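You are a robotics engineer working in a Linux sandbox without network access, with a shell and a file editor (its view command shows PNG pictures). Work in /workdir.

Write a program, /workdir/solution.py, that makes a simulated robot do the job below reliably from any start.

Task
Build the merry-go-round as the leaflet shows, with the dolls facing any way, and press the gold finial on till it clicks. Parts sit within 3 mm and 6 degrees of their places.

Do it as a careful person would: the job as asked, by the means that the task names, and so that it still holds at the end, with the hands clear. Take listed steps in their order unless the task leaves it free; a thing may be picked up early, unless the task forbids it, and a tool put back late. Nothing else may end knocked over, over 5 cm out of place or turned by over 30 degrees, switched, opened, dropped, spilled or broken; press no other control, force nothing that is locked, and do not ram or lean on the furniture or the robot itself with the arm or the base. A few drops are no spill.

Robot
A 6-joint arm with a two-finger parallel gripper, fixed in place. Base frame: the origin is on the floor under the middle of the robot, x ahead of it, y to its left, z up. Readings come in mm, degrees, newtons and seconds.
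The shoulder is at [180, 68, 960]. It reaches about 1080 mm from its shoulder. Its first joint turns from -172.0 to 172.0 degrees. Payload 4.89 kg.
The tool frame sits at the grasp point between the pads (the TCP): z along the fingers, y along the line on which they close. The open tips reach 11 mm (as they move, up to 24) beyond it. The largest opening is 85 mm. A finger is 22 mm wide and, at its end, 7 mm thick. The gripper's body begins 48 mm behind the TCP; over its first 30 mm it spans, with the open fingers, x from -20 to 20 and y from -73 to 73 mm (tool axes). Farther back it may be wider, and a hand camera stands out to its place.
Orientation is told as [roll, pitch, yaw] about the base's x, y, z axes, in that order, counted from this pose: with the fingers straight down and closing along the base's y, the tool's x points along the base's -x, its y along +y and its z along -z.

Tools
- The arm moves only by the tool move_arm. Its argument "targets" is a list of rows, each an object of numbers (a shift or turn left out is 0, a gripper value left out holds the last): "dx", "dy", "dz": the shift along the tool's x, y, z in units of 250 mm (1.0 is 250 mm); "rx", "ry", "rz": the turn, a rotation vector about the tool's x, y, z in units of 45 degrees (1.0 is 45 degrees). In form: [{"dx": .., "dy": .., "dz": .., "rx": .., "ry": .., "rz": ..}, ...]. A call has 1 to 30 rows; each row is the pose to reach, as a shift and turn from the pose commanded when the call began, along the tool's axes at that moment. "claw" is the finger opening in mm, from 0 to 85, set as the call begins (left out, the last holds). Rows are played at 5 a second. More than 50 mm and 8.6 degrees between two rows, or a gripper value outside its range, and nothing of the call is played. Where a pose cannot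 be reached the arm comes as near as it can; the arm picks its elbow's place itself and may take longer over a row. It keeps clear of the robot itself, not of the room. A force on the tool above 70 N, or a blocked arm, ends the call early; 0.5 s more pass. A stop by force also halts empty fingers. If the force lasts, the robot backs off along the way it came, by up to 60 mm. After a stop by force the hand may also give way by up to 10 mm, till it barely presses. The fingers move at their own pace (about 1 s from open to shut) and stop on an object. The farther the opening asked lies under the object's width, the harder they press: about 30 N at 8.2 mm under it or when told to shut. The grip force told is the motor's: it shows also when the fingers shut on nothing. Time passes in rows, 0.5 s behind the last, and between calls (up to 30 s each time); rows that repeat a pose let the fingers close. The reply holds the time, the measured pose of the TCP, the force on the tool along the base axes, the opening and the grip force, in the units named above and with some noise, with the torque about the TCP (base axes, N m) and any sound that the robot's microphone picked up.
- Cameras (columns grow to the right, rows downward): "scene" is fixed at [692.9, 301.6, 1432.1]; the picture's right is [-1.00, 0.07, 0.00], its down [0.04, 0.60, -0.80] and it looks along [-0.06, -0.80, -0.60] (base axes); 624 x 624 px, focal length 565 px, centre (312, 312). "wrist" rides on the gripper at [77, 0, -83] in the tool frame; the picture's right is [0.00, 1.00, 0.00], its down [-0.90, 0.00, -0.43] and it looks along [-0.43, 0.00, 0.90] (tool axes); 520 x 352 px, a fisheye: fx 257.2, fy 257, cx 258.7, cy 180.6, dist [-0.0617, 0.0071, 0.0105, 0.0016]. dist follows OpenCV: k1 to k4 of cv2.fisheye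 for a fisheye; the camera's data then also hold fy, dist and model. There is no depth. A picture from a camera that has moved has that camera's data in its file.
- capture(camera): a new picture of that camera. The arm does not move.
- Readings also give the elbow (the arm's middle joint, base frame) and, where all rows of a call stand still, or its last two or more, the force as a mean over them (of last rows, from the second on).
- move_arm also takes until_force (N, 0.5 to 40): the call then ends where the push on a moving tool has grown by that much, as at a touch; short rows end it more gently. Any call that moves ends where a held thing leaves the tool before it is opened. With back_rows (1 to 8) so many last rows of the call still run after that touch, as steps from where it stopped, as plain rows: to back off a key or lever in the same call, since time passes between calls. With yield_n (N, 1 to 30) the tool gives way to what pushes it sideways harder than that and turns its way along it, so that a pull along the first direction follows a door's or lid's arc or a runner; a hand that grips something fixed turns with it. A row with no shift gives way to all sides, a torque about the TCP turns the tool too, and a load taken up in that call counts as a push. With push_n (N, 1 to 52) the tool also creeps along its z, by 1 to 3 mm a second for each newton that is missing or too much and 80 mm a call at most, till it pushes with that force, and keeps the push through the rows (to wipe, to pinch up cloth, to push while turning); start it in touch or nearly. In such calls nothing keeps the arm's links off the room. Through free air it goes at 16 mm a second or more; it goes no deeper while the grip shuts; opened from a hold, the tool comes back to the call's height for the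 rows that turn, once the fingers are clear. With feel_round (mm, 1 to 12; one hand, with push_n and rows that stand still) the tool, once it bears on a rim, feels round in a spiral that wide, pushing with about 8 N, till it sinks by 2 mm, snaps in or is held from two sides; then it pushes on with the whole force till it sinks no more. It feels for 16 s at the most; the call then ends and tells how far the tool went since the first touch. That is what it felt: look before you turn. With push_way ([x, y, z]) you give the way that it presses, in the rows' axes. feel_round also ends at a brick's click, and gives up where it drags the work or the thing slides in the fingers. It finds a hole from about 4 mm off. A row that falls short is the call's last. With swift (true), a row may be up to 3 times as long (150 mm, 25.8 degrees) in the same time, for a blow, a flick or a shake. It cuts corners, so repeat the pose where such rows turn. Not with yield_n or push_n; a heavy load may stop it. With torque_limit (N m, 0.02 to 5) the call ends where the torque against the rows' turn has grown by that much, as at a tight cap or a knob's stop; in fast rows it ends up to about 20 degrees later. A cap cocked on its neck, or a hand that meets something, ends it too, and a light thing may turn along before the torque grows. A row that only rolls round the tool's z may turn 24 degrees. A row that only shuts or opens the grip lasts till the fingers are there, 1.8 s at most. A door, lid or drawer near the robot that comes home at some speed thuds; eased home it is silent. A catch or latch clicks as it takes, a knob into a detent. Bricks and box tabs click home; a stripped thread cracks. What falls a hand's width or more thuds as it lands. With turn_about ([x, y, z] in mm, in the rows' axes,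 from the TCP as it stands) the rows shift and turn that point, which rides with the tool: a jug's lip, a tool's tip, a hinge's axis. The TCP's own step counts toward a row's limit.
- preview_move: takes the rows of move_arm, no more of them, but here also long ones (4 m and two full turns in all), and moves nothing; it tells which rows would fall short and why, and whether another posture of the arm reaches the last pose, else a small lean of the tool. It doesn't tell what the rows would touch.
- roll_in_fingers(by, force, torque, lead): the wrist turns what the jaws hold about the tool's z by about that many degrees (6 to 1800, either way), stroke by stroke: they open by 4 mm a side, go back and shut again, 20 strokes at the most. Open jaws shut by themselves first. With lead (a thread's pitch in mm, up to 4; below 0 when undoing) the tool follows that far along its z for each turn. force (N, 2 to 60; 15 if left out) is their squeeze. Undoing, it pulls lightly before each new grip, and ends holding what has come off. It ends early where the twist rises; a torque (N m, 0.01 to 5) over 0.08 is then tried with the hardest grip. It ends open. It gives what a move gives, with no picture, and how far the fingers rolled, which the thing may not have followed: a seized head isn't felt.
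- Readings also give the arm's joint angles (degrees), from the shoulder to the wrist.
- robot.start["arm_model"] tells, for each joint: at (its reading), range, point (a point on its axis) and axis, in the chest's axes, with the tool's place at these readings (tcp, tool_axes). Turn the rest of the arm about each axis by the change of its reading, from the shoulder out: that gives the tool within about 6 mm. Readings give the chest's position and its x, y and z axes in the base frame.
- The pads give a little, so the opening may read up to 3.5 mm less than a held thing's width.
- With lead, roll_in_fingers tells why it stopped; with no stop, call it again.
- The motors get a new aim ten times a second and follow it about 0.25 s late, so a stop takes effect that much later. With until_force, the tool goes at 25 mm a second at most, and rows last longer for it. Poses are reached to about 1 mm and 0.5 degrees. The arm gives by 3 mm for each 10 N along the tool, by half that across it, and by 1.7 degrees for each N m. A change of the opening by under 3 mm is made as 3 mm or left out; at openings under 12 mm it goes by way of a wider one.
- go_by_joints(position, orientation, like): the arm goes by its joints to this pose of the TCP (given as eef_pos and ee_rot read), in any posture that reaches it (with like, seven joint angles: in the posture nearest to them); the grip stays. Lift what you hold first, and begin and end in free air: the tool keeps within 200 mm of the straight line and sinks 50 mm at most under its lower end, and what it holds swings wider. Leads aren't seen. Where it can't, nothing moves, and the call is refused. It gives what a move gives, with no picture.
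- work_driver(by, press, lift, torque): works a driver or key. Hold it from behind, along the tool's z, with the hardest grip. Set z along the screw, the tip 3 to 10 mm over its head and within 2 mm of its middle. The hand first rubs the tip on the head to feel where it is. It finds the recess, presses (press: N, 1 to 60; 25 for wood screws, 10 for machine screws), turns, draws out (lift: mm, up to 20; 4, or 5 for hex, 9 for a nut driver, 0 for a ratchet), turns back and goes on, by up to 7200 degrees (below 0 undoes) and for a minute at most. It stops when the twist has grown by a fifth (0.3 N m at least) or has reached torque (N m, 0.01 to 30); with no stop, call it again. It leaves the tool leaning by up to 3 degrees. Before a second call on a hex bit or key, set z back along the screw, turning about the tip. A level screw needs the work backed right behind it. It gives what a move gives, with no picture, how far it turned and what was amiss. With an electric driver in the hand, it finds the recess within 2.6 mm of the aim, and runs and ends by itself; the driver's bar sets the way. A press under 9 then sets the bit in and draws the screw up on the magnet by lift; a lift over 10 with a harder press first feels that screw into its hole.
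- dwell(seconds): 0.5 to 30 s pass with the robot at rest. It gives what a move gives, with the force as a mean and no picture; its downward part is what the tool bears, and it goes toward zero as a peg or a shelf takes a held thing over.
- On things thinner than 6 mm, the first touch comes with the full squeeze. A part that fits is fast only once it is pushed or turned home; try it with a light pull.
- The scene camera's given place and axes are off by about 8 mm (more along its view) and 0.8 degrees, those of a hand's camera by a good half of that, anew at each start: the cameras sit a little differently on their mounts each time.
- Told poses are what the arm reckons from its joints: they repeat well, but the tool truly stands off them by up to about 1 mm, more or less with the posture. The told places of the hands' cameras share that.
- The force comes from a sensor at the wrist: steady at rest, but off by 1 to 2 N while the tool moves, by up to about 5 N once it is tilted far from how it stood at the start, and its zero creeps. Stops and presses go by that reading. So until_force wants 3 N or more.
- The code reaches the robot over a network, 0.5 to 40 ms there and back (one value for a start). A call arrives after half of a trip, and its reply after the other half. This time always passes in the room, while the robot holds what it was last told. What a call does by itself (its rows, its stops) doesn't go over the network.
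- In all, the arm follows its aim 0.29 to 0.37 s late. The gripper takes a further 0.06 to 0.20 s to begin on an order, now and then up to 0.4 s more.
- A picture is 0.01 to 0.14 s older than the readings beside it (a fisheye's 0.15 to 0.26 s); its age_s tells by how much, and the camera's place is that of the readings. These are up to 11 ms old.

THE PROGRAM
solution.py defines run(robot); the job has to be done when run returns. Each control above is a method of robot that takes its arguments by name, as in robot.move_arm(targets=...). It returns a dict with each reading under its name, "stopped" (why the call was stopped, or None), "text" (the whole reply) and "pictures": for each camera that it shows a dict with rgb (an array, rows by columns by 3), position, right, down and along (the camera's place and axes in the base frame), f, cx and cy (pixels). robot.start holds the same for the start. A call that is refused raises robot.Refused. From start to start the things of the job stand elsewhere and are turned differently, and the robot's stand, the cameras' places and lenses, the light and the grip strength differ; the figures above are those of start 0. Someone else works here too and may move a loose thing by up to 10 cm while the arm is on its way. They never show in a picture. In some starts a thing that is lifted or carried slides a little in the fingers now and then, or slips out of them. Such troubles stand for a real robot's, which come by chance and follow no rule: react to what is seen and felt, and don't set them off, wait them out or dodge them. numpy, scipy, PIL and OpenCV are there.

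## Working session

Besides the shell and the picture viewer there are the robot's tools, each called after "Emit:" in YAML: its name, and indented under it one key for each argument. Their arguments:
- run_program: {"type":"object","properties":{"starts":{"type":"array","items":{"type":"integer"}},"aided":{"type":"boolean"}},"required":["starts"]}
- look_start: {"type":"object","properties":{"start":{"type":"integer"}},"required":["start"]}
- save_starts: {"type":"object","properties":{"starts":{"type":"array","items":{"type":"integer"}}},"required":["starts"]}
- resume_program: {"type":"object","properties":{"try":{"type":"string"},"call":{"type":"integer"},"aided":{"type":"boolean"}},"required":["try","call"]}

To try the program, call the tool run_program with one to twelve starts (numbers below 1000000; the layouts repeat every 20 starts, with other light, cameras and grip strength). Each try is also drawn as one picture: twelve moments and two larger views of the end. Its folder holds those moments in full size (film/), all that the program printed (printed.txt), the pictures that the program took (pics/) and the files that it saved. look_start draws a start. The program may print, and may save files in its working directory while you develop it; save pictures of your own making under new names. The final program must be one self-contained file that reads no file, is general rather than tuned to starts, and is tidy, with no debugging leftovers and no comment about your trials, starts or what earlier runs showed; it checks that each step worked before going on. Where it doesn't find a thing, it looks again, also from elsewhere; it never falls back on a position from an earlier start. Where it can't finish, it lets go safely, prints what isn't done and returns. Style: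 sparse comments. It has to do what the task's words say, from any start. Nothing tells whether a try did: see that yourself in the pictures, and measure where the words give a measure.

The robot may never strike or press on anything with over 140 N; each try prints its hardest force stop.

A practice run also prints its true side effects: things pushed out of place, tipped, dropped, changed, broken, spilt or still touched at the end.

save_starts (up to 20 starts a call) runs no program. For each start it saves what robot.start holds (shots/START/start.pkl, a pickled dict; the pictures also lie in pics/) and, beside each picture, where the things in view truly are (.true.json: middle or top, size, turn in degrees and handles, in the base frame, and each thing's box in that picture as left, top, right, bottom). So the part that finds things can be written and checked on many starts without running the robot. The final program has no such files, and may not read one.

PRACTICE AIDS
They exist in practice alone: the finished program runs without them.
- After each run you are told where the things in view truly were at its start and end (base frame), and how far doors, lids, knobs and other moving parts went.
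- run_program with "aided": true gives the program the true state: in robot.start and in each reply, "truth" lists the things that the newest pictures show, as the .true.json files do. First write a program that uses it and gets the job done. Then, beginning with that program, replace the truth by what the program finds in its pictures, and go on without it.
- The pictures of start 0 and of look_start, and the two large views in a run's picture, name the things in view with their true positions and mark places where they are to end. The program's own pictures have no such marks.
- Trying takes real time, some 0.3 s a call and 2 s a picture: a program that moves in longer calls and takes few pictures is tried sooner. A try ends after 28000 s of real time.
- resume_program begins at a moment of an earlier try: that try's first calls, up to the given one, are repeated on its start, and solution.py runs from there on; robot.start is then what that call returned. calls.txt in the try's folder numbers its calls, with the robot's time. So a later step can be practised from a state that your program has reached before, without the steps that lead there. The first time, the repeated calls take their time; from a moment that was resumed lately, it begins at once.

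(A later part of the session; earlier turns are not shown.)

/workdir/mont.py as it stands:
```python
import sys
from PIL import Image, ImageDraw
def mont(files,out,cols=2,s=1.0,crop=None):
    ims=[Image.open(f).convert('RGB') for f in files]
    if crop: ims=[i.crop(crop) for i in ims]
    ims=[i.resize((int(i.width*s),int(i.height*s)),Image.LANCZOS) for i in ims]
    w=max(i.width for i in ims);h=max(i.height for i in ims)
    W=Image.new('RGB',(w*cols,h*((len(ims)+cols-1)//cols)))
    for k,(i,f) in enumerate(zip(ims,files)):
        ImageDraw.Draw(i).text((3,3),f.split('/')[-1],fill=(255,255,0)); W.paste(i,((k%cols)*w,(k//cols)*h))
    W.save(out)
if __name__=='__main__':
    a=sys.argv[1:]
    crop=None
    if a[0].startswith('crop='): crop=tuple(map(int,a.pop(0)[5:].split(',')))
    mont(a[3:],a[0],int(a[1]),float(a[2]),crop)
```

View /workdir/v/a.png

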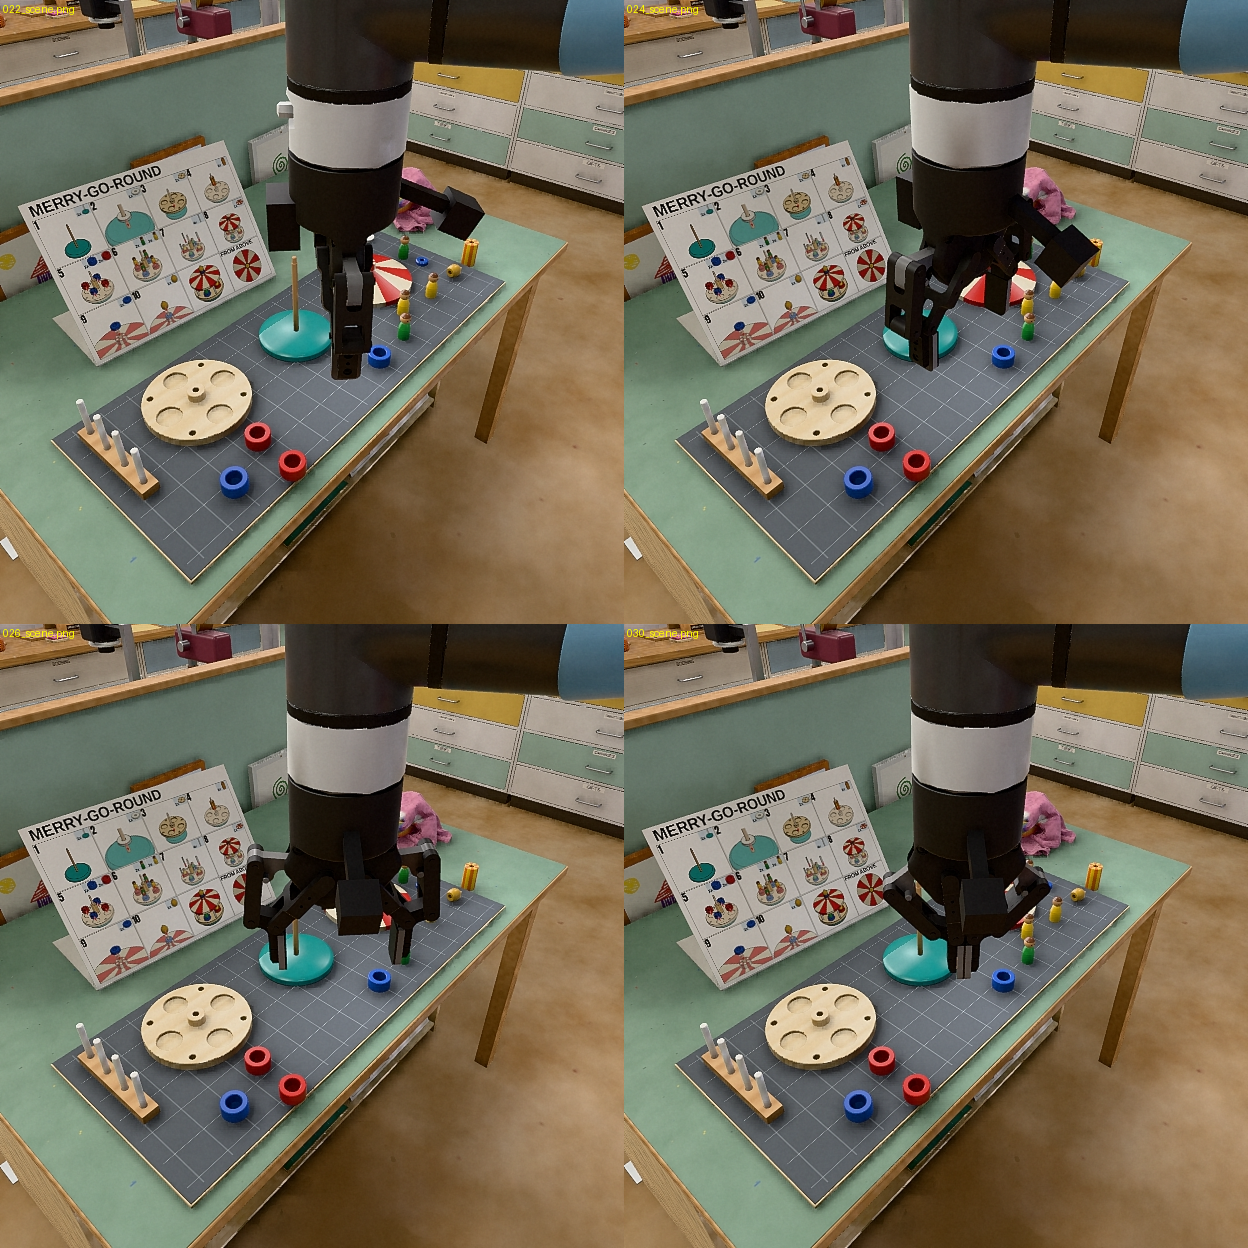

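View /workdir/v/b.png

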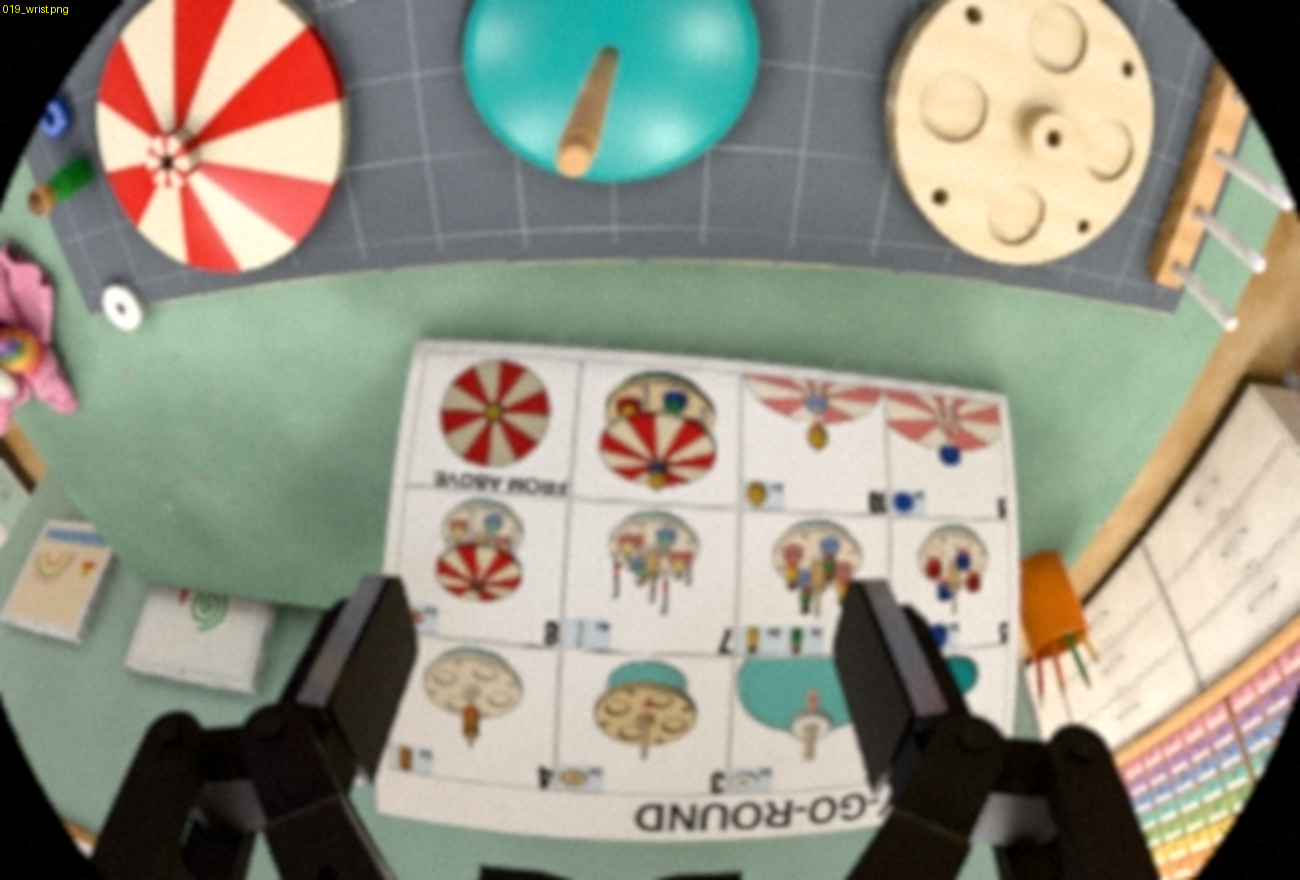

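```bash
cd /workdir; python3 mont.py crop=250,60,510,400 v/a.png 1 4 runs/003_start0/pics/022_scene.png
python3 - <<'EOF'
import cv2,numpy as np
# stack the leaflet from all scene pictures
W,H=1400,1000
ref=cv2.imread('shots/4/pics/000_scene.png')
src=np.float32([[419,96],[615,188],[510,365],[348,240]])
Hr=cv2.getPerspectiveTransform(src,np.float32([[0,0],[W,0],[W,H],[0,H]]))
R=cv2.warpPerspective(ref,Hr,(W,H),flags=cv2.INTER_CUBIC)
corn={0:[[18,205],[222,140],[275,275],[97,365]],1:[[471,130],[650,215],[524,436],[381,280]],2:[[47,203],[243,86],[300,228],[142,337]],3:[[-13,152],[214,78],[276,238],[83,352]],5:[[58,207],[236,145],[293,272],[141,359]],13:[[51,174],[224,80],[290,226],[153,333]],10:[[150,178],[318,122],[364,253],[219,333]],14:[[460,110],[615,199],[490,377],[378,254]],9:[[490,142],[635,300],[505,414],[400,259]],12:[[468,101],[620,250],[495,355],[389,218]]}
acc=R.astype(np.float32);n=1;outs=[R]
g=lambda x:cv2.cvtColor(cv2.resize(x,(W//4,H//4),interpolation=cv2.INTER_AREA),cv2.COLOR_BGR2GRAY).astype(np.float32)
def hp(x): return x/cv2.GaussianBlur(x,(0,0),25)
for s,c in corn.items():
    im=cv2.imread(f'shots/{s}/pics/000_scene.png')
    Hs=cv2.getPerspectiveTransform(np.float32(c),np.float32([[0,0],[W,0],[W,H],[0,H]]))
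    a=cv2.warpPerspective(im,Hs,(W,H),flags=cv2.INTER_CUBIC)
    w=np.eye(3,dtype=np.float32)
    try:
        for gs in (15,7,3): cc,w=cv2.findTransformECC(hp(g(R)),hp(g(a)),w,cv2.MOTION_HOMOGRAPHY,(3,200,1e-6),None,gs)
    except Exception as e: print(s,'fail');continue
    S=np.array([[4,0,1.5],[0,4,1.5],[0,0,1.]]); a=cv2.warpPerspective(im,np.linalg.inv(S@w@np.linalg.inv(S))@Hs,(W,H),flags=cv2.INTER_CUBIC)
    print(s,cc)
    if cc>0.8: acc+=a;n+=1
acc/=n
acc=np.clip((acc+1.5*(acc-cv2.GaussianBlur(acc,(0,0),4)))*1.25,0,255)
cv2.imwrite('v/leaf.png',acc)
EOF
```

```text
0 0.9752694725479348
1 0.9227360502674061
2 0.9625104370479904
3 0.9632082400066653
5 0.9589429508249088
13 0.9557639459916941
10 0.961215077926416
14 0.9703222882911386
9 0.9570659301787189
12 0.9405191063397101[ WARN:0@13.241] global loadsave.cpp:1063 imwrite_ Unsupported depth image for selected encoder is fallbacked to CV_8U.
```

View /workdir/v/a.png

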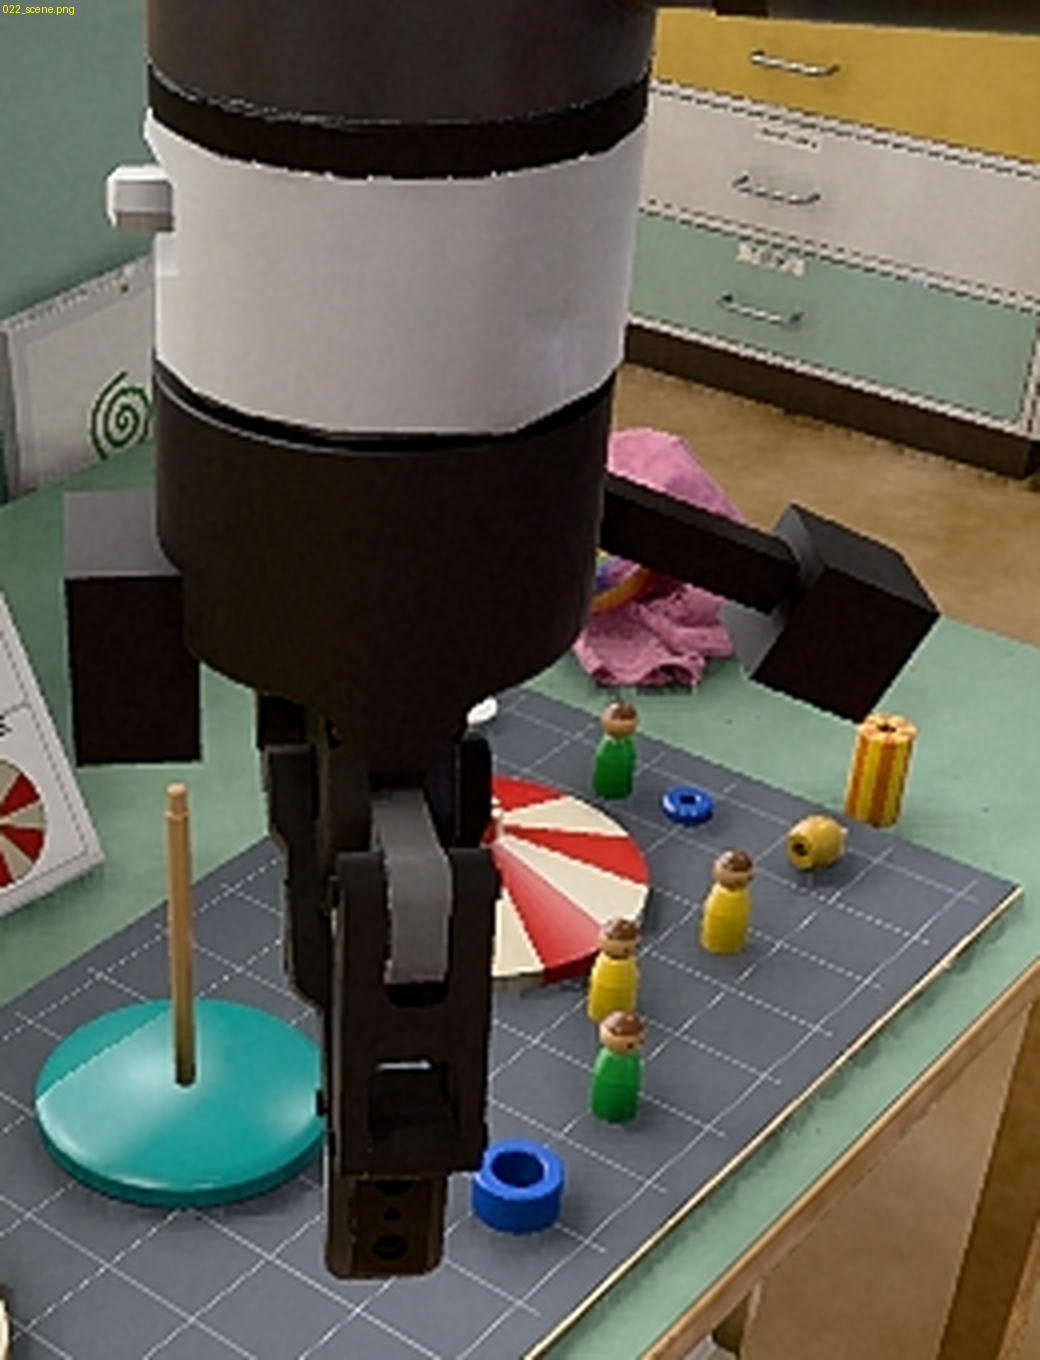

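View /workdir/v/leaf.png

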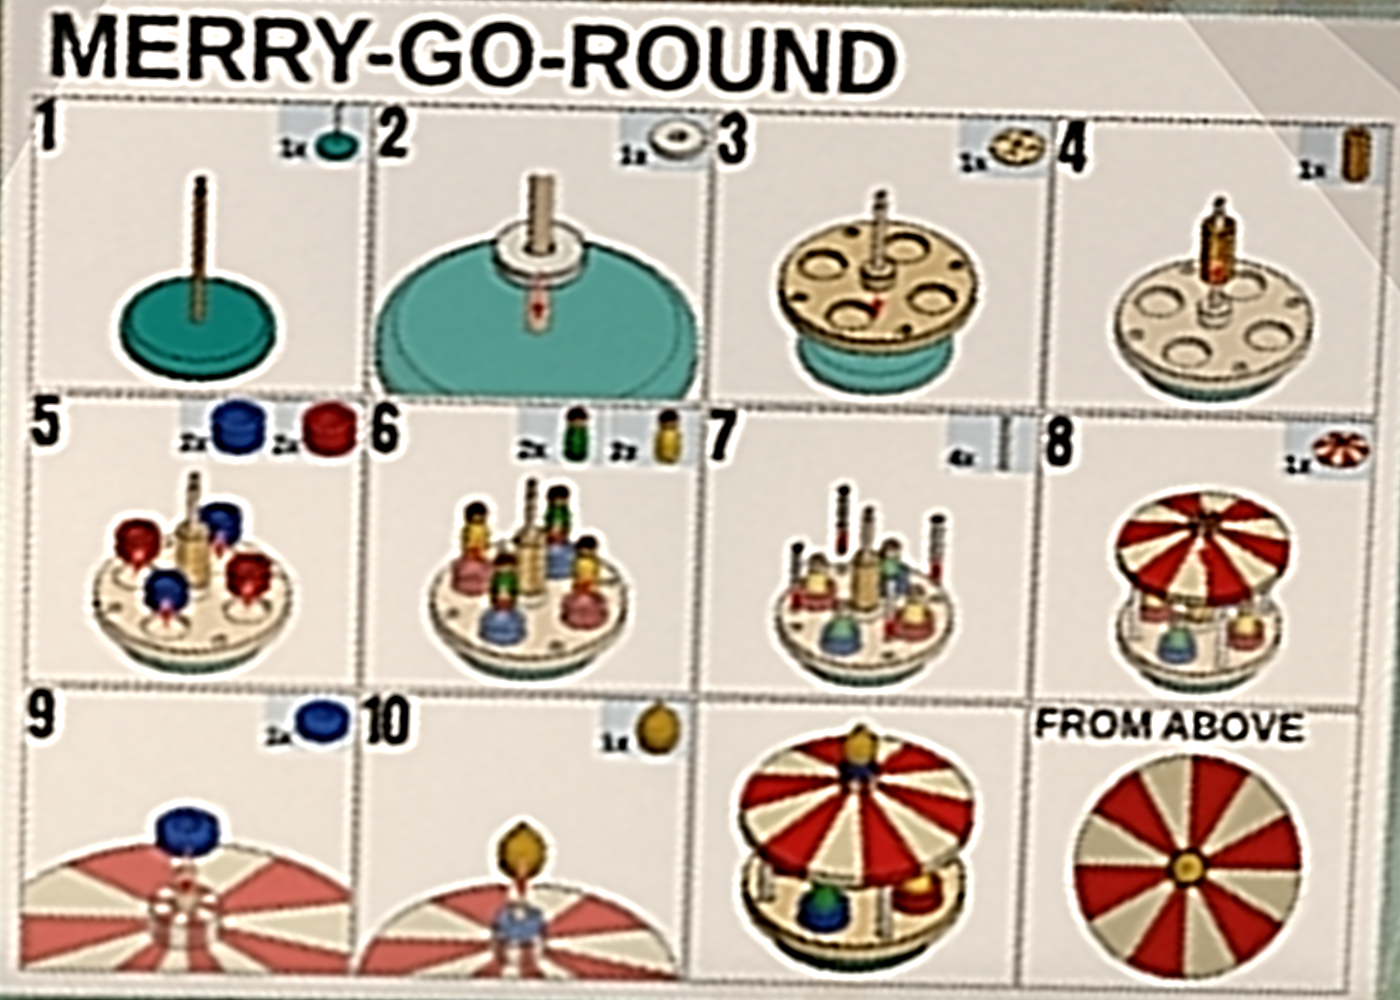

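```bash
cd /workdir; python3 - <<'EOF'
import json,numpy as np
c=json.load(open('runs/003_start0/pics/022_scene.json'))
def bp(u,v,y):
    u=250+u/4-.5;v=60+v/4-.5
    d=np.array(c['along'])+np.array(c['right'])*(u-312)/c['f']+np.array(c['down'])*(v-312)/c['f']
    p=np.array(c['position']); q=p+d*(-49+y-p[1])/d[1]
    return np.round([650-q[0],y,1150.3-q[2]],1)
print('tip',bp(330,1278,49.5),bp(440,1278,49.5))
print('knuckle',bp(330,1172,55),bp(485,1170,55),bp(338,855,70),bp(495,850,70))
for y in (10,15,20):
    print('box',y,bp(65,578,y),bp(77,763,y),bp(200,762,y),bp(65,493,-y))
for y in (10,13,16):
    print('cam',y,bp(938,612,y),bp(862,722,y),bp(752,682,y),bp(812,570,y),bp(795,505,-y))
print('body',bp(157,400,0),bp(612,400,0),bp(157,540,0),bp(590,620,0),bp(150,60,0),bp(652,60,0),bp(108,195,0))
EOF
python3 - <<'EOF'
import pickle,numpy as np
from scipy.spatial.transform import Rotation as Rot
R0=np.diag([-1.,1,-1])
L=pickle.load(open('/workdir/runs/003_start0/log.pkl','rb'))
for r in L:
    if 'wrist' in r['pictures']:
        p=r['pictures']['wrist']; R=Rot.from_euler('xyz',r['ee_rot'],degrees=True).as_matrix()@R0
        print(np.round(R.T@(p['position']-r['eef_pos']),2),np.round(R.T@p['right'],4),np.round(R.T@p['along'],4),p['age_s'])
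print(L[0].keys())
print([o for o in L[-1]['truth'] if 'finial' in o['name']])
EOF
```

```text
tip [-6.  49.5  8.8] [14.5 49.5 10.2]
knuckle [ -7.2  55.  -22. ] [ 20.1  55.  -20.7] [ -9.2  70.  -97.7] [ 14.4  70.  -97.4]
box 10 [ -48.4   10.  -114.8] [-48.   10.  -79.5] [-26.6  10.  -78.8] [ -47.9  -10.  -120.7]
box 15 [ -48.3   15.  -117.2] [-47.9  15.  -82.5] [-26.9  15.  -81.8] [ -48.   -15.  -118.5]
box 20 [ -48.2   20.  -119.7] [-47.9  20.  -85.5] [-27.1  20.  -84.8] [ -48.   -20.  -116.3]
cam 10 [ 100.3   10.  -103. ] [ 90.6  10.  -81.9] [ 69.6  10.  -90.7] [  77.    10.  -111.7] [  79.1  -10.  -114.3]
cam 13 [  99.1   13.  -104.6] [ 89.4  13.  -83.6] [ 68.6  13.  -92.4] [  76.    13.  -113.2] [  80.2  -13.  -112.9]
cam 16 [  97.8   16.  -106.2] [ 88.2  16.  -85.4] [ 67.6  16.  -94.1] [  74.9   16.  -114.7] [  81.2  -16.  -111.5]
body [ -32.2    0.  -140.7] [  42.4    0.  -138.5] [ -32.8    0.  -116.3] [ 42.4   0.  -98.5] [ -31.9    0.  -192.9] [  43.3    0.  -191.5] [ -38.8    0.  -173.4]Traceback (most recent call last):
  File "<stdin>", line 7, in <module>
KeyError: 'ee_rot'
```

```bash
cd /workdir
cat > core0.py <<'EOF'
import numpy as np, pickle, time
from scipy.spatial.transform import Rotation as Rot
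R0=np.diag([-1.,1,-1])
def rz(a): return Rot.from_euler('z',a,degrees=True).as_matrix()
def ry(a): return Rot.from_euler('y',a,degrees=True).as_matrix()
def pose(r): return np.array(r['eef_pos'],float), Rot.from_euler('xyz',r['ee_rot'],degrees=True).as_matrix()@R0
def ori(yaw,th): return rz(yaw)@ry(-th)@R0
class A:
    def __init__(s,robot):
        s.robot=robot; s.r=robot.start; s.p,s.R=pose(s.r); s.log=[]
    def go(s,p,R=None,hold=1,v=45,**k):
        R=s.R if R is None else R
        d=s.R.T@(np.array(p,float)-s.p); w=Rot.from_matrix(s.R.T@R).as_rotvec(degrees=True)
        n=int(max(np.linalg.norm(d)/v,np.linalg.norm(w)/8.4))+1
        ts=list((np.arange(n)+1)/n)+[1]*hold
        rows=[dict(zip(['dx','dy','dz','rx','ry','rz'],map(float,np.r_[d/250,w/45]*t))) for t in ts]
        s.r=s.robot.move_arm(targets=rows,**k)
        if s.r['stopped']: s.p,s.R=pose(s.r); print('STOP',s.r['stopped'])
        else: s.p,s.R=np.array(p,float),R
        s.err()
    def err(s):
        p,R=pose(s.r); print(s.r['time'],np.round(s.p,1),'err',np.round(p-s.p,1),np.round(Rot.from_matrix(R@s.R.T).as_rotvec(degrees=True),2),s.r['contact_force'],s.r['finger_gap'],s.r['gripper_force'])
    def dwell(s,t): s.r=s.robot.dwell(seconds=t); s.err()
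    def cap(s,c='wrist',tag=''):
        r=s.robot.capture(camera=c); s.log.append(dict(tag=tag,cam=c,pic=r['pictures'][c],r={k:v for k,v in s.r.items() if k not in('pictures','truth')},truth=r.get('truth')))
    def camto(s,c,yaw,th,**k):
        R=ori(yaw,th); s.go(np.array(c)-R@[77,0,-83.],R,**k)
    def save(s): pickle.dump(s.log,open('log.pkl','wb'))
EOF
cat core0.py > solution.py; cat >> solution.py <<'EOF'
def run(robot):
    a=A(robot)
    T=robot.start['truth']
    p0=[np.array(o['centre']) for o in T if o['name']=='canopy pole'][0]
    b=np.array([p0[0]-902+668,p0[1]+195-520,0])
    U=np.array([.7071,.7071,0]);V=np.array([.7071,-.7071,0]);Z=np.array([0,0,1.])
    a.go([a.p[0],a.p[1],1080])
    for u,v,z,yaw,th in [(0,-70,1120,-45,15),(260,-70,1060,-45,25),(260,-40,1080,-110,0),(0,-40,1090,-125,40),(-280,-40,1080,-110,0),(-300,-70,1060,-45,25),(-260,-40,1070,30,10),(0,-60,1080,40,30)]:
        a.camto(b+U*u+V*v+Z*z,yaw,th,hold=0)
        a.dwell(0.5)
        a.cap()
    a.save()
EOF
```

```text
(no output)
```

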